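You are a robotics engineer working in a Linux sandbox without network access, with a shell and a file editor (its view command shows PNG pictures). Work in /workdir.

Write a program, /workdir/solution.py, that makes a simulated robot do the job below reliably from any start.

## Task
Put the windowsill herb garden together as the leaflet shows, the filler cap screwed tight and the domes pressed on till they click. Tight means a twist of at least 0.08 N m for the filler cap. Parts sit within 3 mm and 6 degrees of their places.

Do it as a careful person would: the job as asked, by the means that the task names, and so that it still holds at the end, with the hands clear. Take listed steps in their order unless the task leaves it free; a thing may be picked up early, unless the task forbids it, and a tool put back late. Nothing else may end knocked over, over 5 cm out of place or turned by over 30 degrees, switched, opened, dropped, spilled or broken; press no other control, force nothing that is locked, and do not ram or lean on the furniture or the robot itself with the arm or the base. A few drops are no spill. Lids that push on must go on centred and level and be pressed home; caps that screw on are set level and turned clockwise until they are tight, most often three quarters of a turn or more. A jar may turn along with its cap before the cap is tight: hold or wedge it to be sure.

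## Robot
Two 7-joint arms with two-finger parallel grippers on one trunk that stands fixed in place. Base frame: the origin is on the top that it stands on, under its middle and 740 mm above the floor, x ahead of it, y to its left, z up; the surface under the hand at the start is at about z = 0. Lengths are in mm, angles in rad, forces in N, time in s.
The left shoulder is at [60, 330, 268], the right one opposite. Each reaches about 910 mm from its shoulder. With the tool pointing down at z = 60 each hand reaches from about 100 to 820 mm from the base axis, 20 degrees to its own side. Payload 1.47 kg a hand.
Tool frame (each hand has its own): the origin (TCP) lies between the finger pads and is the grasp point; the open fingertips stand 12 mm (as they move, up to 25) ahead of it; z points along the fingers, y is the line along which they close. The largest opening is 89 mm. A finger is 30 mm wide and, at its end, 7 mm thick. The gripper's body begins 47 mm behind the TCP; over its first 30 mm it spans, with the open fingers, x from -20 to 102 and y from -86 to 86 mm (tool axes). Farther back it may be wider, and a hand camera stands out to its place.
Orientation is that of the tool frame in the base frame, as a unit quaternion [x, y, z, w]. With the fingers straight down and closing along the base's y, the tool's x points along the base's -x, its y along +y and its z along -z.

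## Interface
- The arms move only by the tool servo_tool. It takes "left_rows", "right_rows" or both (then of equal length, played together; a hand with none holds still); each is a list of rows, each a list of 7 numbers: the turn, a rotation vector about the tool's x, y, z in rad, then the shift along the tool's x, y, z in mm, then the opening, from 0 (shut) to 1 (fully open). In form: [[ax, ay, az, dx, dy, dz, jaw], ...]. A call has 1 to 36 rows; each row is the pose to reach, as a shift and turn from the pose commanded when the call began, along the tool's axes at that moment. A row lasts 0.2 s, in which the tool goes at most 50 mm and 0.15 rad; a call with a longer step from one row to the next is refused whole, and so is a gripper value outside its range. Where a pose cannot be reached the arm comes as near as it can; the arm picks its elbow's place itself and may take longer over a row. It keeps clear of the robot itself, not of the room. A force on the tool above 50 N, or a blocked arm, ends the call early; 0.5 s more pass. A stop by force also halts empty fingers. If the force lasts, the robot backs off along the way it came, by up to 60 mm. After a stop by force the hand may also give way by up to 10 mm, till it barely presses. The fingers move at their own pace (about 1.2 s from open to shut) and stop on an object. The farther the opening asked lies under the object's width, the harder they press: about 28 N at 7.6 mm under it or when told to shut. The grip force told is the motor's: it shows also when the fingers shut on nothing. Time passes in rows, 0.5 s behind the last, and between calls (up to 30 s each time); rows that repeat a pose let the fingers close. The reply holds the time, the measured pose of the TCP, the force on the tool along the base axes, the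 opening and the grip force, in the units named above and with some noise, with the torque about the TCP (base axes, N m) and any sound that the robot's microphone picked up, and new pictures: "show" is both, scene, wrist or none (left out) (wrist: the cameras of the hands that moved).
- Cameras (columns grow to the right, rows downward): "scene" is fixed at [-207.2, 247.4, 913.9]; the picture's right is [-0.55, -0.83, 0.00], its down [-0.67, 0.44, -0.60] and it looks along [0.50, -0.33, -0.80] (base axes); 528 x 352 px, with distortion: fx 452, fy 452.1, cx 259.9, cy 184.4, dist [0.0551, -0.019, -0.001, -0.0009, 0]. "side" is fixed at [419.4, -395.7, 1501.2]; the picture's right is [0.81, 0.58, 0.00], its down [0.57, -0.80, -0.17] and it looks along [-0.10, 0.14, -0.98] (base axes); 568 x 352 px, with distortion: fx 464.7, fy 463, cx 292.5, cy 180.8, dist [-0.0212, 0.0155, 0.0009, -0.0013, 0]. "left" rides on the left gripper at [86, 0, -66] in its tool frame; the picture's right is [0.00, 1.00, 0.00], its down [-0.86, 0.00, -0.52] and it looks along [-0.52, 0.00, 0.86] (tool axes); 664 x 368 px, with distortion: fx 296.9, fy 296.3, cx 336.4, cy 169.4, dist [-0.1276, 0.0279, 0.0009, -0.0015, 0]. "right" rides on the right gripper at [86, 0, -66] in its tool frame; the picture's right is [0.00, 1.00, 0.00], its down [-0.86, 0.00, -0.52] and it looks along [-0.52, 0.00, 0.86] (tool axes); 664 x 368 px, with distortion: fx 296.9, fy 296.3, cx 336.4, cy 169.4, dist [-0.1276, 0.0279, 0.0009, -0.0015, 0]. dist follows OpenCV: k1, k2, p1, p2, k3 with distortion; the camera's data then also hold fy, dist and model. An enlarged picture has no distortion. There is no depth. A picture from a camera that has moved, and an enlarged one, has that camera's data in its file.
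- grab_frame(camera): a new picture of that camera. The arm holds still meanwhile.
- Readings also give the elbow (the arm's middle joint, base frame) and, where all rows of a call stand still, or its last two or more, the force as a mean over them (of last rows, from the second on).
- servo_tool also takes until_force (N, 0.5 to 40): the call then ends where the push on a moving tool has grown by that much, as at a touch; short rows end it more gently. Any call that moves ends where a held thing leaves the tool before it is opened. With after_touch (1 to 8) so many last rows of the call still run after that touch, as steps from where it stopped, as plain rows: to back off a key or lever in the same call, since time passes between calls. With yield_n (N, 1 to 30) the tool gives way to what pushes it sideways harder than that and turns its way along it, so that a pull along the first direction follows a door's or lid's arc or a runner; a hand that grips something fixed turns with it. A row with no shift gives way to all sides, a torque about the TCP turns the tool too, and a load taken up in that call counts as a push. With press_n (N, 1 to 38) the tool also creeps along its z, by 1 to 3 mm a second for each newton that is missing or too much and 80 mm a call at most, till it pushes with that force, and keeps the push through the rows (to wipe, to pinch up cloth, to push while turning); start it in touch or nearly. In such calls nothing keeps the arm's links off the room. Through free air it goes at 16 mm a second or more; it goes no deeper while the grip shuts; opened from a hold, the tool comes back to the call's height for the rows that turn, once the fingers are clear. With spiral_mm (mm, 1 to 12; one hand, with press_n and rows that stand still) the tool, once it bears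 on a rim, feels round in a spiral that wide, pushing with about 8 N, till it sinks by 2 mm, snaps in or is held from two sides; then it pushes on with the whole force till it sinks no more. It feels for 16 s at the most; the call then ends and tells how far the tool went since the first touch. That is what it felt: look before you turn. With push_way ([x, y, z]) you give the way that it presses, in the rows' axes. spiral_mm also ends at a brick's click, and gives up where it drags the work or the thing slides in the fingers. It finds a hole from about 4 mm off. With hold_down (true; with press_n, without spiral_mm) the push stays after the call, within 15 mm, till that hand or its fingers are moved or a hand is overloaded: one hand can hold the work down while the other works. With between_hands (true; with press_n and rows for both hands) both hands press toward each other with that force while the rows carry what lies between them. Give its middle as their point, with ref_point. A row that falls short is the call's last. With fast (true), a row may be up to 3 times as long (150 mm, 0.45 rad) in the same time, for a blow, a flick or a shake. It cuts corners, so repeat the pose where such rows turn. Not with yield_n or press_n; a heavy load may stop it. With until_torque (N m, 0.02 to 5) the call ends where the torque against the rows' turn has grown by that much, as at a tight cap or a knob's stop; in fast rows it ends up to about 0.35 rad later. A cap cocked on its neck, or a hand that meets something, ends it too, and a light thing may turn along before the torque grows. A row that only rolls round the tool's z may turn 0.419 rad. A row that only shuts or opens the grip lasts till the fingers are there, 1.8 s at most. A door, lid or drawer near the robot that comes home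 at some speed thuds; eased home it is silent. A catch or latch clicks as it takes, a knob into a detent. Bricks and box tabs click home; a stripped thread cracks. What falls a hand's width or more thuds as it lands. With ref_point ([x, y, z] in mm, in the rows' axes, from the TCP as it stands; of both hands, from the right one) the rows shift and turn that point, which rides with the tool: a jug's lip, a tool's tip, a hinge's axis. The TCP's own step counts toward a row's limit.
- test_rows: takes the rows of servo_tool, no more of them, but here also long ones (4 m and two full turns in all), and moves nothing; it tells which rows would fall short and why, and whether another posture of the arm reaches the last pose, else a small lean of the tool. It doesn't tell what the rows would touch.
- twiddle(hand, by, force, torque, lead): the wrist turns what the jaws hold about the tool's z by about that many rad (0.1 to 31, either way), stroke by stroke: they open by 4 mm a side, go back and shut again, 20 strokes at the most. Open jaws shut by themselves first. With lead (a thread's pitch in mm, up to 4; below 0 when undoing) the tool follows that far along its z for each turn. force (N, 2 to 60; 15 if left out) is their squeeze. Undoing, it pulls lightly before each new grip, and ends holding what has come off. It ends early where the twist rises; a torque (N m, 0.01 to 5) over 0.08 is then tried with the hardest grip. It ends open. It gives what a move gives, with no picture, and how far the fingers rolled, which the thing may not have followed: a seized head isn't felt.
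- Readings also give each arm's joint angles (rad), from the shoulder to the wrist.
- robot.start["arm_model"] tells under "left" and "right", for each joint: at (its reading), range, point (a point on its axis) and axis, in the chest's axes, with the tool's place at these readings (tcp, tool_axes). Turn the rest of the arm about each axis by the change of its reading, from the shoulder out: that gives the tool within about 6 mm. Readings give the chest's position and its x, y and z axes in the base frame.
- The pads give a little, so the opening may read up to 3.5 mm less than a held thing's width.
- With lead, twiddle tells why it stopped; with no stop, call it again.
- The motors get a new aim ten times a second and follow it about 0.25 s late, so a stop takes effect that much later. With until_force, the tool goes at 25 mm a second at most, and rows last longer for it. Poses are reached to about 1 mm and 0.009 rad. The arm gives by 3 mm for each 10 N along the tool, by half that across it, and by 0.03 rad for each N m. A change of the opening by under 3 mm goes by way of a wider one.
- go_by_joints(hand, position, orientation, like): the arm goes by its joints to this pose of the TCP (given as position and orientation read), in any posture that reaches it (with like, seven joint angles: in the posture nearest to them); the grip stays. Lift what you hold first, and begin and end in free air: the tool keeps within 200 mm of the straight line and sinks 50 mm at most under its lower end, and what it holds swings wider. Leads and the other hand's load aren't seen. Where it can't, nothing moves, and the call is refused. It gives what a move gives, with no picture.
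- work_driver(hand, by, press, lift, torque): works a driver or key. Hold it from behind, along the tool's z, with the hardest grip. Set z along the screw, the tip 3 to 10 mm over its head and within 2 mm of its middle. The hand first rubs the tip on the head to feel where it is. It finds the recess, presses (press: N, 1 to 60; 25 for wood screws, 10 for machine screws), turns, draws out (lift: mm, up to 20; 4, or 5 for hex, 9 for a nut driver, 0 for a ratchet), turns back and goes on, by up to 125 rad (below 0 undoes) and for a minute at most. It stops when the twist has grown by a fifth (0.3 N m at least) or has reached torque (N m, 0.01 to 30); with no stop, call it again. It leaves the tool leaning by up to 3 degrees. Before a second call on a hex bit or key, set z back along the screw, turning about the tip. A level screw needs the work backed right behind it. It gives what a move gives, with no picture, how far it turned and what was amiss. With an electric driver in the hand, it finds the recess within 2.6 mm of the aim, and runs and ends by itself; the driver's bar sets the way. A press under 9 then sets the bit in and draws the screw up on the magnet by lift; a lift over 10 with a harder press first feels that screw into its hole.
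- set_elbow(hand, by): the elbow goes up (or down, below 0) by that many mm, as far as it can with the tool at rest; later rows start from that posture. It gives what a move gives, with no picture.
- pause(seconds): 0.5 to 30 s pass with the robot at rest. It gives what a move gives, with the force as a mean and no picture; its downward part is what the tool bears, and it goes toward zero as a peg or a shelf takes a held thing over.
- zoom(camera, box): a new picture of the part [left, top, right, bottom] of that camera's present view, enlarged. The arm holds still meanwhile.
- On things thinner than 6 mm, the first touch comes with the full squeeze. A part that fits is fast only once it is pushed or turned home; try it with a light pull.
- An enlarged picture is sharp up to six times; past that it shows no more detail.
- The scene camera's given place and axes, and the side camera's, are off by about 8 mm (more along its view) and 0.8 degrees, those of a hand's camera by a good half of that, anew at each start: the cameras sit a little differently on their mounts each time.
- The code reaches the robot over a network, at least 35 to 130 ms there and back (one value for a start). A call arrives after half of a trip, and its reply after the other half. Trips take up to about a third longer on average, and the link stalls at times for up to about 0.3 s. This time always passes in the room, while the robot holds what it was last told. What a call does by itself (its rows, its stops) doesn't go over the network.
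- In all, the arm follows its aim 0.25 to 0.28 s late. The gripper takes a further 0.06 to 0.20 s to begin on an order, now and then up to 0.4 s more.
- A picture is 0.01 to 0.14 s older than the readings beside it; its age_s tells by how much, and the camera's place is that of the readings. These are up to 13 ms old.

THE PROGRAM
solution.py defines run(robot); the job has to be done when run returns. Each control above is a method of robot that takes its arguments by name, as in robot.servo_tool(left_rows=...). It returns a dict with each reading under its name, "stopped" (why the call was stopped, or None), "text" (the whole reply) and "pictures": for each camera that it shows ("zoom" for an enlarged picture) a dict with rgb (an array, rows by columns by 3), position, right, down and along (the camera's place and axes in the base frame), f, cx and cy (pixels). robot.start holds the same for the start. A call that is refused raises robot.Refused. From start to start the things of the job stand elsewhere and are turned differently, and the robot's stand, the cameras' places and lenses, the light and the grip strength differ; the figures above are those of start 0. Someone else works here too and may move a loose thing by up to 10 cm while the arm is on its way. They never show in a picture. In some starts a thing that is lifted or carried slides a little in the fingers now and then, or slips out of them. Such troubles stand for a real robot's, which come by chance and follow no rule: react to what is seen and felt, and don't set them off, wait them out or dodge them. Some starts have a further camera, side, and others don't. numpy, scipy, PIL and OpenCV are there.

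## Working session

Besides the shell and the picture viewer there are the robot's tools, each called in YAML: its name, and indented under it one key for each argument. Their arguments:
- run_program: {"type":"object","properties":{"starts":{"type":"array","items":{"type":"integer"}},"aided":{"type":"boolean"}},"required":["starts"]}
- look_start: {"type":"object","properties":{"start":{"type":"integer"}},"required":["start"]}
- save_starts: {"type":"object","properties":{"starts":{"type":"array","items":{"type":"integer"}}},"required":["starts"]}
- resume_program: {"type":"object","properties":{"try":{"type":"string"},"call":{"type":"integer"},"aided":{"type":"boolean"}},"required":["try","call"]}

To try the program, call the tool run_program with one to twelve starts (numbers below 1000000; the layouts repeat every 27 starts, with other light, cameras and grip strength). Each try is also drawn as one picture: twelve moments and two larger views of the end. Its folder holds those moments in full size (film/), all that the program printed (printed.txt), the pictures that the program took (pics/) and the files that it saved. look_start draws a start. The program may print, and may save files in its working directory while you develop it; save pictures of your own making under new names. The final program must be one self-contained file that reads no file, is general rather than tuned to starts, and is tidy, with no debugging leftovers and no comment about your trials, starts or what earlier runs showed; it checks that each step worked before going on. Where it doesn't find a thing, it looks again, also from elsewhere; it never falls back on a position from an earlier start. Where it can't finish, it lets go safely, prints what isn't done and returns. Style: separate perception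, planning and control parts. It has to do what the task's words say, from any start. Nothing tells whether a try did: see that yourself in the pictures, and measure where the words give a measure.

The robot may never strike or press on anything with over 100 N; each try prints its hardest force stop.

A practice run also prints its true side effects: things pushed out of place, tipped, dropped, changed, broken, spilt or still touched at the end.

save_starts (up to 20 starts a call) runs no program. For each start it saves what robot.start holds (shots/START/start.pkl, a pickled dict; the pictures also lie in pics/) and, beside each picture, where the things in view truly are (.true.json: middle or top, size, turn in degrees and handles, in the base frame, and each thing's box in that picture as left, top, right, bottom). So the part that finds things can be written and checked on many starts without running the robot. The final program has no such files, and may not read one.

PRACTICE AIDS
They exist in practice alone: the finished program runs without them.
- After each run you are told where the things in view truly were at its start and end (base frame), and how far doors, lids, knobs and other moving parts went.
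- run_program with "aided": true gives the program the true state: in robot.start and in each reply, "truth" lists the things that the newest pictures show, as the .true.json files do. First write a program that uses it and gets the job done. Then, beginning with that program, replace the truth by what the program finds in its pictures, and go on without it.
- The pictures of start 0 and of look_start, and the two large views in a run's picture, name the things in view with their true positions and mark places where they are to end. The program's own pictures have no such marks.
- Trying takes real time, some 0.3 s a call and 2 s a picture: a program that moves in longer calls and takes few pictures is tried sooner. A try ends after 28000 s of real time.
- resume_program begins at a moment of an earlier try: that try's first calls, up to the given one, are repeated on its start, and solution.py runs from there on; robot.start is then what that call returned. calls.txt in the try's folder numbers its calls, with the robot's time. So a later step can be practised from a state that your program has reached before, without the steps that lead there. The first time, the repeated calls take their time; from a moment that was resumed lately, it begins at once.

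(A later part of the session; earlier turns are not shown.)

run_program:
  starts: [0,2,3,4,5,6,7,9,12,17]
  aided: true

```text
start 0: the program ran to its end; ended at 710 s after 473 calls; force stops 0; side effects: none; picture: runs/011_start0/film.png
truly, at the start (base frame, mm): garden tank middle [307.0, -192.0, 30.0], turned 96.0 degrees; garden deck middle [450.0, -230.0, 10.0], turned -91.0 degrees; plant basket middle [337.0, 69.0, 25.0], turned -50.0 degrees; seedling plug middle [249.0, 40.0, 33.0], turned 153.0 degrees; plant basket middle [474.0, -32.0, 25.0], turned 167.0 degrees; seedling plug middle [183.0, -137.0, 33.0], turned -44.0 degrees; plant basket middle [170.0, -2.0, 25.0], turned -63.0 degrees; seedling plug middle [260.0, 219.0, 33.0], turned 7.0 degrees; water gauge middle [284.0, -465.0, 46.0], turned -102.0 degrees; lamp post middle [353.0, -480.0, 90.0], turned -102.0 degrees; lamp bar middle [324.0, -657.0, 13.0], turned 163.0 degrees; filler cap middle [472.0, -486.0, 8.0], turned 115.0 degrees; dome middle [550.0, 74.0, 18.0], turned -12.0 degrees; dome middle [109.0, 94.0, 18.0], turned -134.0 degrees; dome middle [332.0, 238.0, 18.0], turned -48.0 degrees; post holder middle [318.0, -472.0, 17.0], turned -102.0 degrees
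truly, at the end (base frame, mm): garden tank middle [307.0, -193.0, 30.0], turned 96.0 degrees; garden deck middle [322.0, -192.0, 62.0], turned 96.0 degrees; plant basket middle [321.0, -176.0, 51.0], turned -114.0 degrees; seedling plug middle [321.0, -176.0, 62.0], turned 158.0 degrees; plant basket middle [333.0, -299.0, 51.0], turned 111.0 degrees; seedling plug middle [326.0, -239.0, 62.0], turned -71.0 degrees; plant basket middle [326.0, -239.0, 51.0], turned -144.0 degrees; seedling plug middle [333.0, -298.0, 62.0], turned -96.0 degrees; water gauge middle [315.0, -130.0, 55.0], turned 6.0 degrees; lamp post middle [259.0, -198.0, 110.0], turned 6.0 degrees; lamp bar middle [295.0, -194.0, 184.0], turned 96.0 degrees; filler cap middle [310.0, -78.0, 68.0], turned -54.0 degrees; dome middle [326.0, -239.0, 88.0], turned 20.0 degrees; dome middle [321.0, -176.0, 88.0], turned 126.0 degrees; dome middle [333.0, -299.0, 88.0], turned -69.0 degrees
done

start 2: the program ran to its end; ended at 768 s after 541 calls; force stops 0; side effects: none; picture: runs/011_start2/film.png
truly, at the start (base frame, mm): garden tank middle [250.0, -256.0, 30.0], turned -113.0 degrees; garden deck middle [439.0, -275.0, 10.0], turned -87.0 degrees; plant basket middle [265.0, 62.0, 25.0], turned 49.0 degrees; seedling plug middle [339.0, -14.0, 33.0], turned 165.0 degrees; plant basket middle [238.0, 169.0, 25.0], turned 119.0 degrees; seedling plug middle [455.0, 30.0, 33.0], turned -131.0 degrees; plant basket middle [108.0, 17.0, 25.0], turned -113.0 degrees; seedling plug middle [435.0, 205.0, 33.0], turned -13.0 degrees; water gauge middle [308.0, -480.0, 46.0], turned -101.0 degrees; lamp post middle [376.0, -493.0, 90.0], turned -101.0 degrees; lamp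 bar middle [252.0, -715.0, 13.0], turned -147.0 degrees; filler cap middle [78.0, -484.0, 8.0], turned 124.0 degrees; dome middle [524.0, -42.0, 18.0], turned 11.0 degrees; dome middle [529.0, 71.0, 18.0], turned -126.0 degrees; dome middle [247.0, -31.0, 18.0], turned 122.0 degrees; garden leaflet middle [616.0, -342.0, 133.0], turned -88.0 degrees
truly, at the end (base frame, mm): garden tank middle [250.0, -256.0, 30.0], turned -113.0 degrees; garden deck middle [237.0, -251.0, 62.0], turned -113.0 degrees; plant basket middle [231.0, -266.0, 51.0], turned -144.0 degrees; seedling plug middle [231.0, -266.0, 62.0], turned 112.0 degrees; plant basket middle [280.0, -153.0, 51.0], turned 50.0 degrees; seedling plug middle [254.0, -210.0, 62.0], turned -129.0 degrees; plant basket middle [254.0, -210.0, 51.0], turned -68.0 degrees; seedling plug middle [280.0, -153.0, 62.0], turned -52.0 degrees; water gauge middle [213.0, -308.0, 55.0], turned 157.0 degrees; lamp post middle [295.0, -275.0, 110.0], turned -23.0 degrees; lamp bar middle [261.0, -261.0, 184.0], turned -113.0 degrees; dome middle [280.0, -153.0, 88.0], turned 23.0 degrees; dome middle [254.0, -210.0, 88.0], turned -98.0 degrees; dome middle [231.0, -266.0, 88.0], turned -83.0 degrees
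done

start 3: the program ran to its end; ended at 974 s after 595 calls; force stops 0; side effects: none; picture: runs/011_start3/film.png
truly, at the start (base frame, mm): garden tank middle [216.0, -207.0, 30.0], turned -90.0 degrees; garden deck middle [354.0, -159.0, 10.0], turned -91.0 degrees; plant basket middle [139.0, 68.0, 25.0], turned 98.0 degrees; seedling plug middle [196.0, 4.0, 33.0], turned 4.0 degrees; plant basket middle [164.0, 187.0, 25.0], turned -125.0 degrees; seedling plug middle [243.0, 90.0, 33.0], turned -141.0 degrees; plant basket middle [58.0, 230.0, 25.0], turned 48.0 degrees; seedling plug middle [257.0, 2.0, 33.0], turned -54.0 degrees; water gauge middle [289.0, -426.0, 46.0], turned -79.0 degrees; lamp post middle [357.0, -412.0, 90.0], turned -79.0 degrees; lamp bar middle [225.0, -568.0, 13.0], turned 172.0 degrees; filler cap middle [93.0, -180.0, 8.0], turned 50.0 degrees; dome middle [362.0, 84.0, 18.0], turned 178.0 degrees; dome middle [76.0, -93.0, 18.0], turned 65.0 degrees; dome middle [327.0, 250.0, 18.0], turned 9.0 degrees; garden leaflet middle [516.0, -157.0, 133.0], turned -91.0 degrees
truly, at the end (base frame, mm): garden tank middle [216.0, -208.0, 30.0], turned -90.0 degrees; garden deck middle [202.0, -209.0, 62.0], turned -90.0 degrees; plant basket middle [202.0, -225.0, 51.0], turned 16.0 degrees; seedling plug middle [203.0, -164.0, 62.0], turned -45.0 degrees; plant basket middle [202.0, -164.0, 51.0], turned 150.0 degrees; seedling plug middle [202.0, -225.0, 62.0], turned 45.0 degrees; plant basket middle [202.0, -101.0, 51.0], turned -76.0 degrees; seedling plug middle [202.0, -101.0, 62.0], turned -63.0 degrees; water gauge middle [202.0, -270.0, 55.0], turned 0.0 degrees; lamp post middle [265.0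, -208.0, 110.0], turned 0.0 degrees; lamp bar middle [228.0, -208.0, 184.0], turned -90.0 degrees; filler cap middle [202.0, -324.0, 68.0], turned -149.0 degrees; dome middle [202.0, -225.0, 88.0], turned -29.0 degrees; dome middle [202.0, -101.0, 88.0], turned 30.0 degrees; dome middle [202.0, -164.0, 88.0], turned -1.0 degrees; knob stile middle [106.0, 730.0, 20.0], turned -91.0 degrees
done

start 4: the program ran to its end; ended at 961 s after 385 calls; force stops 0; side effects: none; picture: runs/011_start4/film.png
truly, at the start (base frame, mm): garden tank middle [293.0, -345.0, 30.0], turned -88.0 degrees; garden deck middle [456.0, -338.0, 10.0], turned -94.0 degrees; plant basket middle [194.0, -134.0, 25.0], turned -79.0 degrees; seedling plug middle [175.0, -302.0, 33.0], turned -134.0 degrees; plant basket middle [241.0, -38.0, 25.0], turned 157.0 degrees; seedling plug middle [504.0, 126.0, 33.0], turned 126.0 degrees; plant basket middle [337.0, 124.0, 25.0], turned 78.0 degrees; seedling plug middle [429.0, -132.0, 33.0], turned 81.0 degrees; water gauge middle [322.0, -558.0, 46.0], turned -99.0 degrees; lamp post middle [391.0, -569.0, 90.0], turned -99.0 degrees; lamp bar middle [263.0, -754.0, 13.0], turned 28.0 degrees; filler cap middle [177.0, -540.0, 8.0], turned 83.0 degrees; dome middle [235.0, 69.0, 18.0], turned -178.0 degrees; dome middle [461.0, 28.0, 18.0], turned 51.0 degrees; dome middle [436.0, -52.0, 18.0], turned 103.0 degrees; post holder middle [356.0, -563.0, 17.0], turned -99.0 degrees
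truly, at the end (base frame, mm): garden tank middle [294.0, -345.0, 30.0], turned -88.0 degrees; garden deck middle [280.0, -346.0, 62.0], turned -88.0 degrees; plant basket middle [279.0, -300.0, 51.0], turned -87.0 degrees; seedling plug middle [175.0, -302.0, 33.0], turned -134.0 degrees; plant basket middle [281.0, -362.0, 51.0], turned -19.0 degrees; seedling plug middle [279.0, -299.0, 62.0], turned 103.0 degrees; plant basket middle [276.0, -238.0, 51.0], turned 92.0 degrees; seedling plug middle [282.0, -362.0, 62.0], turned 92.0 degrees; water gauge middle [282.0, -408.0, 55.0], turned -13.0 degrees; lamp post middle [391.0, -569.0, 90.0], turned -99.0 degrees; lamp bar middle [263.0, -754.0, 13.0], turned 28.0 degrees; filler cap middle [284.0, -461.0, 68.0], turned -56.0 degrees; dome middle [235.0, 69.0, 18.0], turned -178.0 degrees; dome middle [461.0, 28.0, 18.0], turned 51.0 degrees; dome middle [436.0, -52.0, 18.0], turned 103.0 degrees; post holder middle [356.0, -564.0, 17.0], turned -99.0 degrees
SETBACK the basket isn't in the fingers call 166 t 272.0
  lost at [241. -38.  92.]
MOVED basket 69 [262.0, -121.0, 25.0] tilt 0 call 216
SETBACK the basket has been moved call 216 t None
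SETBACK the right arm finds no way call 339 t 514.2
SETBACK the right arm finds no way call 342 t 517.0
SETBACK the right arm finds no way call 345 t 540.3
SETBACK the right arm finds no way call 348 t 563.1
SETBACK the right arm finds no way call 349 t None
SETBACK the right arm finds no way call 350 t None
SETBACK the right arm can't get out of the way call 352 t 649.0
SETBACK the right arm can't get out of the way call 353 t None
SETBACK the right arm can't get out of the way call 354 t None
SETBACK the right arm can't get out of the way call 355 t None
SETBACK the right arm can't get out of the way call 356 t None
SETBACK the right arm can't get out of the way call 357 t None
SETBACK the right arm finds no way call 359 t 805.3
SETBACK the right arm finds no way call 362 t 831.9
SETBACK the right arm finds no way call 365 t 856.0
SETBACK the right arm finds no way call 368 t 882.5
SETBACK the right arm finds no way call 371 t 913.5
SETBACK the right arm finds no way call 374 t 939.4
END n run
    try: A.run();print('done')
         ~~~~~^^
  File "solution.py", line 1039, in run
    self.park(hand)
    ~~~~~~~~~^^^^^^
  File "solution.py", line 865, in park
    raise Setback(f"the {hand.name} arm can't get out of the way")
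<run_path>.Setback: the right arm can't get out of the way

start 5: the program ran to its end; ended at 1165 s after 146 calls; force stops 0; side effects: none; picture: runs/011_start5/film.png
truly, at the start (base frame, mm): garden tank middle [304.0, -80.0, 30.0], turned -90.0 degrees; garden deck middle [451.0, -99.0, 10.0], turned -95.0 degrees; plant basket middle [366.0, 178.0, 25.0], turned 125.0 degrees; seedling plug middle [191.0, -32.0, 33.0], turned -75.0 degrees; plant basket middle [123.0, -109.0, 25.0], turned -173.0 degrees; seedling plug middle [106.0, -17.0, 33.0], turned 53.0 degrees; plant basket middle [246.0, 394.0, 25.0], turned 93.0 degrees; seedling plug middle [513.0, 325.0, 33.0], turned 9.0 degrees; water gauge middle [338.0, -306.0, 46.0], turned -99.0 degrees; lamp post middle [408.0, -316.0, 90.0], turned -99.0 degrees; lamp bar middle [305.0, -466.0, 13.0], turned -172.0 degrees; filler cap middle [55.0, -209.0, 8.0], turned -117.0 degrees; dome middle [450.0, 215.0, 18.0], turned -112.0 degrees; dome middle [274.0, 310.0, 18.0], turned -118.0 degrees; dome middle [169.0, 107.0, 18.0], turned 61.0 degrees; garden leaflet middle [624.0, -80.0, 133.0], turned -90.0 degrees
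truly, at the end (base frame, mm): garden tank middle [304.0, -80.0, 30.0], turned -90.0 degrees; garden deck middle [289.0, -81.0, 62.0], turned -90.0 degrees; plant basket middle [366.0, 178.0, 25.0], turned 125.0 degrees; seedling plug middle [191.0, -32.0, 33.0], turned -75.0 degrees; plant basket middle [123.0, -109.0, 25.0], turned -173.0 degrees; seedling plug middle [106.0, -17.0, 33.0], turned 53.0 degrees; plant basket middle [246.0, 394.0, 25.0], turned 93.0 degrees; seedling plug middle [513.0, 325.0, 33.0], turned 9.0 degrees; water gauge middle [338.0, -306.0, 46.0], turned -99.0 degrees; lamp post middle [408.0, -316.0, 90.0], turned -99.0 degrees; lamp bar middle [305.0, -466.0, 13.0], turned -172.0 degrees; filler cap middle [55.0, -209.0, 8.0], turned -117.0 degrees; dome middle [450.0, 215.0, 18.0], turned -112.0 degrees; dome middle [274.0, 310.0, 18.0], turned -118.0 degrees; dome middle [169.0, 107.0, 18.0], turned 61.0 degrees; post holder middle [373.0, -311.0, 17.0], turned -99.0 degrees
finds no way call 78 t 118.8
SETBACK the right arm finds no way call 81 t 145.2
SETBACK the right arm finds no way call 84 t 175.4
SETBACK the right arm finds no way call 87 t 198.5
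SETBACK the right arm can't get out of the way call 90 t 228.4
SETBACK the right arm can't get out of the way call 91 t None
SETBACK the right arm can't get out of the way call 92 t None
SETBACK the right arm can't get out of the way call 93 t None
SETBACK the right arm can't get out of the way call 94 t None
SETBACK the right arm can't get out of the way call 95 t None
SETBACK the right arm can't get out of the way call 96 t None
SETBACK the right arm can't get out of the way call 97 t None
SETBACK the right arm can't get out of the way call 98 t None
SETBACK the right arm can't get out of the way call 100 t 487.0
SETBACK the right arm can't get out of the way call 101 t None
SETBACK the right arm can't get out of the way call 102 t None
SETBACK the right arm can't get out of the way call 103 t None
SETBACK the right arm can't get out of the way call 104 t None
SETBACK the right arm can't get out of the way call 105 t None
SETBACK the right arm can't get out of the way call 106 t None
SETBACK the right arm can't get out of the way call 107 t None
SETBACK the right arm can't get out of the way call 108 t None
SETBACK the right arm can't get out of the way call 110 t 747.5
SETBACK the right arm can't get out of the way call 111 t None
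SETBACK the right arm can't get out of the way call 112 t None
SETBACK the right arm can't get out of the way call 113 t None
SETBACK the right arm can't get out of the way call 114 t None
SETBACK the right arm can't get out of the way call 115 t None
SETBACK the right arm can't get out of the way call 116 t None
SETBACK the right arm can't get out of the way call 117 t None
SETBACK the right arm can't get out of the way call 118 t None
SETBACK the right arm finds no way call 120 t 1006.7
SETBACK the right arm finds no way call 123 t 1034.2
SETBACK the right arm finds no way call 126 t 1055.9
SETBACK the right arm finds no way call 129 t 1080.2
SETBACK the right arm finds no way call 132 t 1106.7
SETBACK the right arm finds no way call 135 t 1136.3
END n run
    try: A.run();print('done')
         ~~~~~^^
  File "solution.py", line 1039, in run
    self.park(hand)
    ~~~~~~~~~^^^^^^
  File "solution.py", line 865, in park
    raise Setback(f"the {hand.name} arm can't get out of the way")
<run_path>.Setback: the right arm can't get out of the way

start 6: the program ran to its end; ended at 837 s after 548 calls; force stops 0; side effects: none; picture: runs/011_start6/film.png
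truly, at the start (base frame, mm): garden tank middle [189.0, -167.0, 30.0], turned -179.0 degrees; garden deck middle [450.0, -80.0, 10.0], turned -91.0 degrees; plant basket middle [320.0, 232.0, 25.0], turned -23.0 degrees; seedling plug middle [400.0, 161.0, 33.0], turned 4.0 degrees; plant basket middle [172.0, 408.0, 25.0], turned 40.0 degrees; seedling plug middle [393.0, 247.0, 33.0], turned 144.0 degrees; plant basket middle [319.0, 373.0, 25.0], turned -38.0 degrees; seedling plug middle [188.0, 107.0, 33.0], turned 45.0 degrees; water gauge middle [379.0, -317.0, 46.0], turned -84.0 degrees; lamp post middle [448.0, -310.0, 90.0], turned -84.0 degrees; lamp bar middle [333.0, -455.0, 13.0], turned -174.0 degrees; filler cap middle [201.0, -349.0, 8.0], turned 44.0 degrees; dome middle [84.0, 106.0, 18.0], turned 55.0 degrees; dome middle [266.0, 131.0, 18.0], turned -5.0 degrees; dome middle [361.0, -13.0, 18.0], turned -92.0 degrees; garden leaflet middle [615.0, -88.0, 133.0], turned -88.0 degrees
truly, at the end (base frame, mm): garden tank middle [189.0, -166.0, 30.0], turned -179.0 degrees; garden deck middle [189.0, -152.0, 62.0], turned -179.0 degrees; plant basket middle [174.0, -154.0, 51.0], turned -43.0 degrees; seedling plug middle [236.0, -152.0, 62.0], turned -118.0 degrees; plant basket middle [298.0, -150.0, 51.0], turned 137.0 degrees; seedling plug middle [173.0, -153.0, 62.0], turned 62.0 degrees; plant basket middle [236.0, -152.0, 51.0], turned -58.0 degrees; seedling plug middle [298.0, -150.0, 62.0], turned 30.0 degrees; water gauge middle [127.0, -154.0, 55.0], turned 89.0 degrees; lamp post middle [190.0, -215.0, 110.0], turned 1.0 degrees; lamp bar middle [189.0, -178.0, 184.0], turned -179.0 degrees; filler cap middle [74.0, -154.0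, 69.0], turned -180.0 degrees; dome middle [298.0, -150.0, 88.0], turned 1.0 degrees; dome middle [236.0, -152.0, 88.0], turned -29.0 degrees; dome middle [174.0, -154.0, 88.0], turned -147.0 degrees; knob stile middle [206.0, 830.0, 20.0], turned -91.0 degrees
MOVED filler cap 100 [301.0, -345.0, 8.0] tilt 0 call 66
SETBACK the filler cap has been moved call 66 t None
SLID filler cap [-1.4  0.1 -3.3] tilt 1 call 93
SLID lamp post [ 1.2 -0.5 20.3] tilt 0 call 455
SETBACK the lamp post doesn't go in call 463 t 751.6
MOVED lamp post 3 [408.0, -71.0, 85.0] tilt 0 call 474
done

start 7: the program ran to its end; ended at 842 s after 478 calls; force stops 0; side effects: none; picture: runs/011_start7/film.png
truly, at the start (base frame, mm): garden tank middle [305.0, -173.0, 30.0], turned -87.0 degrees; garden deck middle [454.0, -159.0, 10.0], turned -87.0 degrees; plant basket middle [140.0, -130.0, 25.0], turned -24.0 degrees; seedling plug middle [297.0, 88.0, 33.0], turned 34.0 degrees; plant basket middle [103.0, -40.0, 25.0], turned 166.0 degrees; seedling plug middle [192.0, -3.0, 33.0], turned 96.0 degrees; plant basket middle [112.0, 148.0, 25.0], turned -114.0 degrees; seedling plug middle [517.0, 95.0, 33.0], turned -90.0 degrees; water gauge middle [363.0, -381.0, 46.0], turned -108.0 degrees; lamp post middle [430.0, -403.0, 90.0], turned -108.0 degrees; lamp bar middle [418.0, -611.0, 13.0], turned 135.0 degrees; filler cap middle [156.0, -372.0, 8.0], turned -127.0 degrees; dome middle [161.0, -275.0, 18.0], turned -13.0 degrees; dome middle [384.0, 78.0, 18.0], turned -130.0 degrees; dome middle [401.0, 208.0, 18.0], turned 157.0 degrees; garden leaflet middle [624.0, -180.0, 133.0], turned -90.0 degrees
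truly, at the end (base frame, mm): garden tank middle [305.0, -173.0, 30.0], turned -87.0 degrees; garden deck middle [291.0, -174.0, 62.0], turned -87.0 degrees; plant basket middle [293.0, -191.0, 51.0], turned -17.0 degrees; seedling plug middle [289.0, -129.0, 62.0], turned -26.0 degrees; plant basket middle [286.0, -66.0, 51.0], turned 107.0 degrees; seedling plug middle [292.0, -191.0, 62.0], turned 49.0 degrees; plant basket middle [289.0, -129.0, 51.0], turned 167.0 degrees; seedling plug middle [286.0, -66.0, 62.0], turned -88.0 degrees; water gauge middle [295.0, -236.0, 55.0], turned -162.0 degrees; lamp post middle [430.0, -403.0, 90.0], turned -108.0 degrees; lamp bar middle [418.0, -611.0, 13.0], turned 135.0 degrees; filler cap middle [298.0, -289.0, 68.0], turned -160.0 degrees; dome middle [161.0, -275.0, 18.0], turned -13.0 degrees; dome middle [293.0, -191.0, 88.0], turned -161.0 degrees; dome middle [289.0, -129.0, 88.0], turned 162.0 degrees; post holder middle [397.0, -392.0, 17.0], turned -108.0 degrees
SETBACK the left arm finds no way call 60 t 79.8
SETBACK the dome isn't in the fingers call 389 t 583.4
  lost at [401. 209.  65.]
SETBACK the left arm finds no way call 429 t 634.2
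SETBACK the left arm finds no way call 436 t 644.5
SETBACK the left arm finds no way call 438 t 645.5
SETBACK the left arm can't get out of the way call 441 t 678.4
SETBACK the left arm can't get out of the way call 443 t 704.5
SETBACK the left arm can't get out of the way call 445 t 734.3
SETBACK the left arm can't get out of the way call 448 t 763.3
SETBACK the left arm can't get out of the way call 450 t 790.6
SETBACK the left arm can't get out of the way call 452 t 821.0
END in run
    try: A.run();print('done')
         ~~~~~^^
  File "solution.py", line 1039, in run
    self.park(hand)
    ~~~~~~~~~^^^^^^
  File "solution.py", line 865, in park
    raise Setback(f"the {hand.name} arm can't get out of the way")
<run_path>.Setback: the left arm can't get out of the way

start 9: the program ran to its end; ended at 673 s after 493 calls; force stops 0; side effects: none; picture: runs/011_start9/film.png
truly, at the start (base frame, mm): garden tank middle [131.0, -150.0, 30.0], turned -2.0 degrees; garden deck middle [413.0, -87.0, 10.0], turned -82.0 degrees; plant basket middle [256.0, 167.0, 25.0], turned -112.0 degrees; seedling plug middle [258.0, 392.0, 33.0], turned 58.0 degrees; plant basket middle [220.0, 277.0, 25.0], turned -105.0 degrees; seedling plug middle [345.0, 118.0, 33.0], turned 35.0 degrees; plant basket middle [247.0, 42.0, 25.0], turned -149.0 degrees; seedling plug middle [355.0, 203.0, 33.0], turned 118.0 degrees; water gauge middle [383.0, -291.0, 46.0], turned -86.0 degrees; lamp post middle [452.0, -286.0, 90.0], turned -86.0 degrees; lamp bar middle [310.0, -446.0, 13.0], turned 2.0 degrees; filler cap middle [247.0, -290.0, 8.0], turned 19.0 degrees; dome middle [311.0, 270.0, 18.0], turned 9.0 degrees; dome middle [463.0, 152.0,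 18.0], turned -90.0 degrees; dome middle [591.0, 209.0, 18.0], turned 12.0 degrees; garden leaflet middle [624.0, -80.0, 133.0], turned -90.0 degrees
truly, at the end (base frame, mm): garden tank middle [131.0, -150.0, 30.0], turned -2.0 degrees; garden deck middle [130.0, -164.0, 62.0], turned -2.0 degrees; plant basket middle [84.0, -163.0, 51.0], turned -122.0 degrees; seedling plug middle [22.0, -162.0, 62.0], turned -31.0 degrees; plant basket middle [22.0, -162.0, 51.0], turned 72.0 degrees; seedling plug middle [148.0, -166.0, 62.0], turned -17.0 degrees; plant basket middle [147.0, -166.0, 51.0], turned -180.0 degrees; seedling plug middle [84.0, -163.0, 62.0], turned 14.0 degrees; water gauge middle [192.0, -166.0, 55.0], turned -92.0 degrees; lamp post middle [132.0, -101.0, 110.0], turned -2.0 degrees; lamp bar middle [130.0, -138.0, 185.0], turned -2.0 degrees; filler cap middle [245.0, -168.0, 68.0], turned 179.0 degrees; dome middle [84.0, -163.0, 88.0], turned -32.0 degrees; dome middle [147.0, -166.0, 88.0], turned -123.0 degrees; dome middle [22.0, -162.0, 88.0], turned -47.0 degrees; knob stile middle [206.0, 830.0, 20.0], turned -91.0 degrees
done

start 12: the simulator could not run this start; take another

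start 17: the program ran to its end; ended at 718 s after 585 calls; force stops 0; side effects: none; picture: runs/011_start17/film.png
truly, at the start (base frame, mm): garden tank middle [203.0, -509.0, 30.0], turned 167.0 degrees; garden deck middle [428.0, -461.0, 10.0], turned -90.0 degrees; plant basket middle [315.0, -66.0, 25.0], turned -85.0 degrees; seedling plug middle [213.0, -14.0, 33.0], turned -1.0 degrees; plant basket middle [157.0, -121.0, 25.0], turned -147.0 degrees; seedling plug middle [242.0, -253.0, 33.0], turned 101.0 degrees; plant basket middle [328.0, -348.0, 25.0], turned -164.0 degrees; seedling plug middle [356.0, -135.0, 33.0], turned 2.0 degrees; water gauge middle [340.0, -705.0, 46.0], turned -80.0 degrees; lamp post middle [409.0, -692.0, 90.0], turned -80.0 degrees; lamp bar middle [515.0, -840.0, 13.0], turned 179.0 degrees; filler cap middle [152.0, -732.0, 8.0], turned 102.0 degrees; dome middle [121.0, -199.0, 18.0], turned 87.0 degrees; dome middle [499.0, -113.0, 18.0], turned 34.0 degrees; dome middle [398.0, -253.0, 18.0], turned 102.0 degrees; door panel middle [362.0, 130.0, 72.0], turned -90.0 degrees
truly, at the end (base frame, mm): garden tank middle [202.0, -509.0, 30.0], turned 167.0 degrees; garden deck middle [205.0, -496.0, 62.0], turned 167.0 degrees; plant basket middle [190.0, -492.0, 51.0], turned 165.0 degrees; seedling plug middle [250.0, -507.0, 62.0], turned -130.0 degrees; plant basket middle [311.0, -521.0, 51.0], turned 122.0 degrees; seedling plug middle [311.0, -521.0, 62.0], turned -58.0 degrees; plant basket middle [251.0, -507.0, 51.0], turned 167.0 degrees; seedling plug middle [190.0, -492.0, 62.0], turned 77.0 degrees; water gauge middle [145.0, -482.0, 55.0], turned -103.0 degrees; lamp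 post middle [190.0, -556.0, 110.0], turned -103.0 degrees; lamp bar middle [199.0, -521.0, 184.0], turned 167.0 degrees; filler cap middle [94.0, -469.0, 68.0], turned -72.0 degrees; dome middle [311.0, -521.0, 88.0], turned 51.0 degrees; dome middle [251.0, -507.0, 88.0], turned -94.0 degrees; dome middle [190.0, -492.0, 88.0], turned -132.0 degrees; end rail middle [255.0, 720.0, 83.0], turned -90.0 degrees
MOVED filler cap 91 [116.0, -816.0, 8.0] tilt 0 call 65
SETBACK the filler cap has been moved call 65 t None
SLID plug [-0.7 -0.4  2.8] tilt 0 call 302
done
```

```bash
cd /workdir && for s in 4 5 7; do echo "--- $s"; grep -n -m1 -B14 -A6 "finds no way" runs/011_start$s/trace.txt | cut -c1-210; done; grep -c REFUSED runs/011_*/trace.txt
```

```text
--- 4
389-== pick plug
390-330 servo r 496.8 [100.2, -749.6, 377.9] F [1.1, -0.9, 0.6] T [-0.02, 0.02, 0.03] gap 52.2 rows1 [0.0, 0.0, 0.0, 0.0, 0.0, 0.0, 0.58]  
391-331 go_by l 500.1 [376.2, 217.8, 339.6] F [-0.4, 0.0, 0.1] T [-0.05, 0.0, 0.01] gap 44.0 dq0.05  
392-332 go_by l 502.0 [376.3, 535.7, 361.3] F [0.3, -0.2, 0.0] T [0.0, -0.01, 0.03] gap 44.0 dq0.00  
393-333 go_by l 503.9 [99.0, 750.4, 378.3] F [0.9, -1.2, 0.2] T [-0.01, 0.03, 0.01] gap 44.0 dq0.01  
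394-334 go_by r 506.3 [417.7, -701.0, 450.8] F [0.1, -0.1, 0.2] T [0.0, -0.03, -0.02] gap 52.2 dq0.04  
395-335 go_by r 508.1 [507.6, -593.2, 473.1] F [-0.4, 0.6, -0.2] T [0.01, 0.02, 0.0] gap 52.2 dq0.01  
396-REFUSED go_by_joints it found no way there; nothing moved [ 175. -302.  179.] [ 0.84 -0.74 -0.31  2.78  2.91 -1.09 -2.19]
397-336 go_by r 511.3 [240.0, -321.1, 185.5] F [0.3, 0.0, 0.6] T [-0.04, 0.0, 0.0] gap 52.2 dq0.04  
398-337 servo r 512.3 [196.8, -308.5, 181.4] F [0.6, -0.7, -0.1] T [0.02, 0.0, 0.04] gap 52.2 rows3 [-0.04, -0.21, -0.15, -67.23, 7.2, -7.78, 0.58]  ["right hand out of reach, approached as far as the arm can: 
399-REFUSED go_by_joints it found no way there; nothing moved [ 175. -302.  179.] [ 0.84 -0.74 -0.31  2.78  2.91 -1.09 -2.19]
400-338 servo r 513.3 [197.0, -308.5, 181.4] F [-0.7, 0.0, -0.1] T [0.01, -0.03, 0.03] gap 52.2 rows2 [-0.01, -0.07, -0.05, -22.86, 0.1, 0.83, 0.58]  ["right hand out of reach, approached as far as the arm can:
401-REFUSED go_by_joints it found no way there; nothing moved [ 175. -302.  179.] [ 0.84 -0.74 -0.31  2.78  2.91 -1.09 -2.19]
402-339 servo r 514.2 [196.9, -308.5, 181.4] F [-0.3, 0.4, 0.4] T [0.02, 0.04, 0.0] gap 52.2 rows2 [-0.01, -0.07, -0.05, -23.05, 0.16, 0.87, 0.58]  ["right hand out of reach, approached as far as the arm can: r
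403:SETBACK the right arm finds no way
404-340 pic right after setback
405-341 servo r 515.6 [196.9, -308.5, 181.4] F [0.1, -0.3, 0.3] T [0.02, -0.05, 0.02] gap 60.4 rows1 [0.0, 0.0, 0.0, 0.0, 0.0, 0.0, 0.67]  
406-== pick plug
407-342 servo r 517.0 [196.9, -308.5, 181.3] F [0.6, -0.2, -0.1] T [0.02, 0.02, -0.02] gap 52.3 rows1 [0.0, 0.0, 0.0, 0.0, 0.0, 0.0, 0.58]  
408-SETBACK the right arm finds no way
409-343 pic right after setback
--- 5
70-62 go_by l 84.3 [99.3, 748.6, 378.1] F [-0.5, 0.2, -0.1] T [-0.02, -0.02, -0.04] gap 54.4 dq0.02  
71-63 go_by l 86.0 [100.5, 749.5, 377.9] F [0.2, 0.3, -0.3] T [-0.03, 0.01, -0.01] gap 54.4 dq0.02  
72-64 go_by r 88.4 [424.8, -537.5, 486.4] F [0.0, 1.0, -0.6] T [-0.04, 0.02, 0.01] gap 57.8 dq0.01  
73-65 go_by r 90.3 [429.8, -235.3, 616.4] F [0.2, 0.4, -0.3] T [0.0, 0.02, -0.01] gap 57.8 dq0.01  
74-66 go_by r 92.2 [375.3, -0.5, 420.2] F [-0.3, -0.5, -0.2] T [0.0, 0.02, 0.01] gap 57.8 dq0.10  
75-REFUSED go_by_joints it found no way there; nothing moved [  55. -209.  137.] [ 2.24 -0.66 -0.37  2.86  2.86 -0.93 -2.65]
76-67 go_by r 94.2 [85.7, -142.7, 146.5] F [-0.6, 0.1, -0.4] T [0.03, -0.02, -0.01] gap 57.8 dq0.04  
77-68 servo r 95.5 [62.5, -190.9, 140.6] F [-0.2, -0.3, -1.1] T [0.01, 0.0, -0.01] gap 57.8 rows4 [0.02, -0.24, -0.16, -69.33, -23.46, -7.84, 0.65]  ["right hand out of reach, approached as far as the arm can: 
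78-REFUSED go_by_joints it found no way there; nothing moved [  55. -209.  137.] [ 2.24 -0.66 -0.37  2.86  2.86 -0.93 -2.65]
79-REFUSED go_by_joints it found no way there; nothing moved [  59. -200.  139.] [ 2.3  -0.68 -0.41  2.85  2.8  -0.93 -2.58]
80-69 servo r 96.7 [62.4, -191.1, 140.5] F [-0.7, 0.4, 0.1] T [0.0, 0.03, -0.04] gap 57.8 rows2 [0.01, -0.06, -0.04, -18.16, -7.72, 2.02, 0.65]  ["right hand out of reach, approached as far as the arm can: row 
81-REFUSED go_by_joints it found no way there; nothing moved [  55. -209.  137.] [ 2.24 -0.66 -0.37  2.86  2.86 -0.93 -2.65]
82-REFUSED go_by_joints it found no way there; nothing moved [  59. -200.  139.] [ 2.29 -0.68 -0.41  2.85  2.81 -0.93 -2.58]
83-70 servo r 97.8 [62.4, -191.1, 140.5] F [-0.2, -0.3, 0.7] T [-0.01, 0.01, 0.01] gap 57.8 rows2 [0.01, -0.06, -0.04, -17.96, -7.61, 1.93, 0.65]  ["right hand out of reach, approached as far as the arm can: ro
84:SETBACK the right arm finds no way
85-71 pic right after setback
86-72 servo r 99.4 [62.4, -191.1, 140.4] F [-0.8, 0.2, -0.6] T [0.01, -0.03, -0.01] gap 60.1 rows1 [0.0, 0.0, 0.0, 0.0, 0.0, 0.0, 0.67]  
87-73 servo r 101.5 [62.0, -195.1, 220.3] F [0.7, -0.1, 0.9] T [0.02, -0.02, 0.0] gap 60.1 rows4 [0.0, 0.0, 0.0, 0.0, 0.0, -80.0, 0.67]  
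88-== pick filler cap
89-74 servo r 103.2 [62.0, -195.0, 220.2] F [0.7, 0.7, 0.2] T [0.03, -0.01, -0.02] gap 57.6 rows1 [0.0, 0.0, 0.0, 0.0, 0.0, 0.0, 0.65]  
90-REFUSED go_by_joints it found no way there; nothing moved [  55. -209.  137.] [ 2.24 -0.66 -0.37  2.86  2.86 -0.93 -2.13]
--- 7
61-55 servo l 72.4 [289.8, -159.4, 108.0] F [-0.2, 0.1, -0.1] T [0.01, 0.01, -0.01] gap 55.0 rows4 [0.0, 0.0, 0.0, -0.0, -0.0, -30.0, 0.62]  
62-56 servo l 73.8 [290.6, -158.4, 187.7] F [0.0, -0.6, -0.5] T [0.01, 0.01, 0.0] gap 55.0 rows4 [0.0, 0.0, 0.0, 0.0, 0.0, -80.0, 0.62]  
63-57 pic left put_in deck
64-   seated deck [ 0.3 -0.   0. ] tilt 0
65-== pick filler cap
66-58 servo l 76.7 [290.0, -159.3, 187.8] F [0.3, -0.1, 0.1] T [-0.01, 0.02, -0.03] gap 57.9 rows1 [0.0, 0.0, 0.0, 0.0, 0.0, 0.0, 0.65]  
67-59 go_by l 78.6 [194.3, -218.1, 81.7] F [0.9, -0.2, -0.6] T [0.01, -0.01, -0.01] gap 57.9 dq0.01  
68-REFUSED go_by_joints it found no way there; nothing moved [ 195. -341.  132.] [ 0.76  0.89  0.78  1.34 -0.25  0.94 -1.08]
69-REFUSED go_by_joints it found no way there; nothing moved [ 196. -301.  107.] [ 0.77  0.88  0.71  1.34 -0.19  1.08 -1.09]
70-60 go_by l 79.8 [195.7, -259.4, 90.0] F [-0.7, 0.8, 0.7] T [0.01, -0.02, -0.01] gap 57.9 dq0.01  
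71-REFUSED go_by_joints it found no way there; nothing moved [ 195. -341.  132.] [ 0.76  0.89  0.78  1.34 -0.25  0.94 -1.08]
72-REFUSED go_by_joints it found no way there; nothing moved [ 196. -301.  106.] [ 0.78  0.88  0.71  1.34 -0.19  1.09 -1.08]
73-REFUSED go_by_joints it found no way there; nothing moved [ 195. -341.  132.] [ 0.76  0.89  0.78  1.34 -0.25  0.94 -1.08]
74-REFUSED go_by_joints it found no way there; nothing moved [ 196. -301.  106.] [ 0.78  0.88  0.71  1.34 -0.19  1.09 -1.08]
75:SETBACK the left arm finds no way
76-61 pic left after setback
77-62 servo l 81.8 [196.1, -259.4, 90.3] F [0.3, 0.2, -0.2] T [-0.02, 0.03, 0.01] gap 59.7 rows1 [0.0, 0.0, 0.0, 0.0, 0.0, 0.0, 0.67]  
78-63 servo l 82.7 [199.5, -260.1, 99.2] F [0.5, 0.2, -0.4] T [-0.04, -0.02, 0.0] gap 59.7 rows4 [0.0, 0.0, 0.0, -0.0, 0.0, -80.0, 0.67]  ['left hand out of reach, approached as far as the arm can: row 1 (row 1
79-== pick filler cap
80-64 servo r 85.1 [99.9, -750.1, 378.3] F [0.8, 0.5, 0.0] T [-0.01, -0.03, 0.01] gap 58.3 rows1 [0.0, 0.0, 0.0, 0.0, 0.0, 0.0, 0.65]  
81-65 go_by l 88.3 [320.4, -50.7, 281.9] F [0.1, 0.1, 0.0] T [0.02, 0.02, 0.0] gap 59.7 dq0.03  
runs/011_start0/trace.txt:0
runs/011_start12/trace.txt:6
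runs/011_start17/trace.txt:81
runs/011_start2/trace.txt:31
runs/011_start3/trace.txt:27
runs/011_start4/trace.txt:9
runs/011_start5/trace.txt:9
runs/011_start6/trace.txt:20
runs/011_start7/trace.txt:24
runs/011_start9/trace.txt:13
```

```bash
cd /workdir && echo "-- cap 6"; grep "twidd" runs/011_start6/trace.txt | cut -c1-330; echo "-- post 6"; grep -m1 -A32 "== pick lamp post" runs/011_start6/trace.txt | grep -v "rows2 " | cut -c1-250; echo "-- basket 4"; grep -m1 -B6 "SETBACK" runs/011_start4/trace.txt | cut -c1-330;  echo "-- dome 7"; grep -m1 -B5 "SETBACK the dome" runs/011_start7/trace.txt | cut -c1-330; grep -h -o "heard[^']*" runs/011*/trace.txt | sort | uniq -c
```

```text
-- cap 6
99 twidd r 157.1 [75.4, -154.9, 87.9] F [0.8, -0.6, 0.4] T [-0.03, -0.01, -0.01] gap 56.8  {'by': 1.5, 'force': 20, 'torque': 0.15, 'lead': 3} ['fingers rolled: 1.501', 'strokes: 2']
105 twidd r 173.0 [75.0, -154.7, 86.5] F [0.0, 0.0, -0.2] T [0.0, 0.01, -0.02] gap 57.4  {'by': 1.9, 'force': 20, 'torque': 0.15, 'lead': 3} ['fingers rolled: 1.902', 'strokes: 2']
111 twidd r 188.7 [75.0, -154.1, 85.5] F [0.5, 0.5, -0.2] T [0.0, 0.0, -0.02] gap 57.4  {'by': 1.9, 'force': 20, 'torque': 0.15, 'lead': 3} ['fingers rolled: 1.902', 'strokes: 2']
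114 twidd r 201.3 [76.0, -154.2, 85.3] F [-0.8, 0.4, 0.2] T [-0.02, 0.01, 0.01] gap 58.2  {'by': 1.9, 'force': 20, 'torque': 0.15, 'lead': 3} ['fingers rolled: 1.902', 'strokes: 2']
120 twidd r 223.9 [76.0, -153.2, 84.4] F [-0.2, 0.2, 0.4] T [0.0, 0.01, 0.03] gap 58.2  {'by': 1.9, 'force': 20, 'torque': 0.15, 'lead': 3} ['fingers rolled: 0.314', 'strokes: 2', 'stopped: the twist at the wrist rose to the torque asked for']
-- post 6
== pick lamp post
439 servo r 708.8 [295.2, -148.7, 205.6] F [-0.1, 0.2, -0.1] T [0.03, 0.01, -0.02] gap 35.5 rows1 [0.0, 0.0, 0.0, 0.0, 0.0, 0.0, 0.4]  
440 go_by r 710.6 [448.2, -310.2, 280.6] F [0.2, -0.8, -0.5] T [-0.02, -0.03, -0.03] gap 35.5 dq0.01  
441 pic right pick lamp post
442 servo r 712.0 [450.0, -310.2, 210.1] F [-0.5, -0.1, 1.4] T [0.0, 0.0, 0.03] gap 35.5 rows3 [-0.0, 0.0, -0.0, -0.13, 0.28, 69.34, 0.4]  
445 pic right pick lamp post
446 servo r 717.0 [446.5, -308.7, 170.8] F [0.8, 0.5, 0.2] T [0.0, -0.01, 0.01] gap 35.7 rows10 [-0.0, -0.0, 0.0, -0.16, -0.3, 41.5, 0.4] {'until_force': 5} 
451 servo r 722.6 [447.8, -310.0, 170.7] F [0.3, -0.2, 0.4] T [0.01, -0.03, 0.01] gap 14.2 rows1 [0.0, 0.0, 0.0, 0.0, 0.0, 0.0, 0.0]  
452 servo r 724.0 [448.0, -310.0, 205.2] F [-0.5, 0.1, -0.2] T [-0.03, -0.02, -0.01] gap 14.2 rows4 [0.0, 0.0, 0.0, 0.0, -0.0, -35.0, 0.0]  
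453 servo r 725.3 [448.2, -310.0, 279.2] F [-0.6, -0.5, -0.4] T [-0.01, -0.01, 0.04] gap 14.2 rows3 [-0.0, 0.0, 0.0, -0.21, -0.01, -74.8, 0.0]  
454 go_by r 727.1 [189.8, -215.9, 300.0] F [0.1, -0.1, -0.2] T [0.03, 0.0, 0.0] gap 14.2 dq0.00  
== put_in lamp post
455 pic right put_in lamp post
   held lamp post [ 1.2 -0.5 20.3] tilt 0
457 pic right put_in lamp post
   held lamp post [ 0.3 -0.5 -0.1] tilt 1
462 servo r 734.2 [188.1, -215.1, 246.2] F [0.8, 0.4, -0.8] T [0.01, -0.02, 0.0] gap 14.2 rows23 [0.01, 0.0, 0.01, 1.42, -0.01, 42.5, 0.0] {'until_force': 3} ["stopped in row 5 (right hand): the force on the tool changed by as much as was asked; the 
463 servo r 751.6 [189.4, -212.4, 243.9] F [0.3, -0.7, 8.3] T [-0.08, 0.14, -0.02] gap 14.2 rows4 [0.0, 0.0, 0.0, 0.0, 0.0, 0.0, 0.0] {'press_n': 8, 'spiral_mm': 3} ['the right tool went since the first touch: [0.7, 2.4, -2.3]']
SETBACK the lamp post doesn't go in
464 pic right after setback
465 go_by r 753.4 [285.0, -146.3, 363.1] F [-0.2, -0.6, -1.1] T [0.02, 0.0, 0.02] gap 14.2 dq0.03  
466 go_by r 755.5 [408.9, -69.8, 296.1] F [-0.5, -0.1, -0.1] T [0.01, 0.03, 0.04] gap 14.2 dq0.00  
-- basket 4
161 servo r 265.1 [241.1, -38.4, 57.8] F [-0.2, -0.3, -0.3] T [0.04, -0.02, -0.01] gap 67.7 rows2 [-0.0, 0.0, -0.0, -0.81, 0.13, 0.0, 0.76] {'until_force': 5} 
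162 servo r 266.1 [240.4, -38.0, 57.4] F [-0.2, 0.0, 0.3] T [-0.03, 0.0, -0.01] gap 67.7 rows2 [0.0, -0.01, -0.0, 0.33, -0.25, 0.3, 0.76] {'until_force': 5} 
163 servo r 267.1 [242.1, -38.1, 57.2] F [-0.1, 0.1, -0.2] T [-0.03, 0.01, 0.04] gap 67.7 rows2 [-0.0, 0.0, -0.0, 0.23, 0.55, -0.1, 0.76] {'until_force': 5} 
164 servo r 268.2 [240.5, -37.7, 57.3] F [0.5, 0.3, 0.3] T [0.02, -0.03, -0.03] gap 67.7 rows2 [-0.0, 0.0, -0.0, -0.34, -1.05, -0.3, 0.76] {'until_force': 5} 
165 servo r 269.6 [240.6, -37.7, 57.4] F [-0.2, 0.2, 0.9] T [0.01, 0.02, 0.02] gap 51.9 rows1 [0.0, 0.0, 0.0, 0.0, 0.0, 0.0, 0.0]  
166 servo r 272.0 [240.6, -37.7, 91.9] F [-0.1, -0.4, 0.5] T [-0.01, 0.01, 0.01] gap 0.1 rows4 [0.0, 0.0, 0.0, 0.0, 0.0, -35.0, 0.0]  ['stopped in row 4 (right hand): the held thing left the tool; the commanded pose is now the measured one']
SETBACK the basket isn't in the fingers
-- dome 7
385 servo l 577.1 [401.4, 208.6, 29.5] F [-0.6, 0.1, 0.2] T [0.01, 0.01, -0.02] gap 67.9 rows2 [-0.0, 0.0, 0.0, -0.67, -0.28, 0.4, 0.76] {'until_force': 5} 
386 servo l 578.2 [400.9, 207.5, 30.5] F [0.6, -0.2, -0.1] T [0.01, 0.02, -0.01] gap 67.9 rows2 [0.0, -0.0, 0.0, 0.55, 0.47, -0.5, 0.76] {'until_force': 5} 
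387 servo l 579.2 [401.4, 208.5, 30.3] F [-0.5, -0.1, 0.2] T [-0.02, -0.04, 0.0] gap 67.9 rows2 [0.0, -0.0, -0.01, -0.49, -0.16, 0.5, 0.76] {'until_force': 5} 
388 servo l 581.2 [401.5, 208.5, 30.2] F [0.2, 0.0, -0.4] T [0.05, 0.0, 0.01] gap 51.0 rows1 [0.0, 0.0, 0.0, 0.0, 0.0, 0.0, 0.0]  
389 servo l 583.4 [400.7, 208.7, 65.0] F [0.1, -0.4, -0.7] T [0.01, 0.0, 0.01] gap 0.2 rows4 [0.0, 0.0, 0.0, 0.0, 0.0, -35.0, 0.0]  ['stopped in row 4 (left hand): the held thing left the tool; the commanded pose is now the measured one']
SETBACK the dome isn't in the fingers
     20 heard: snap
```

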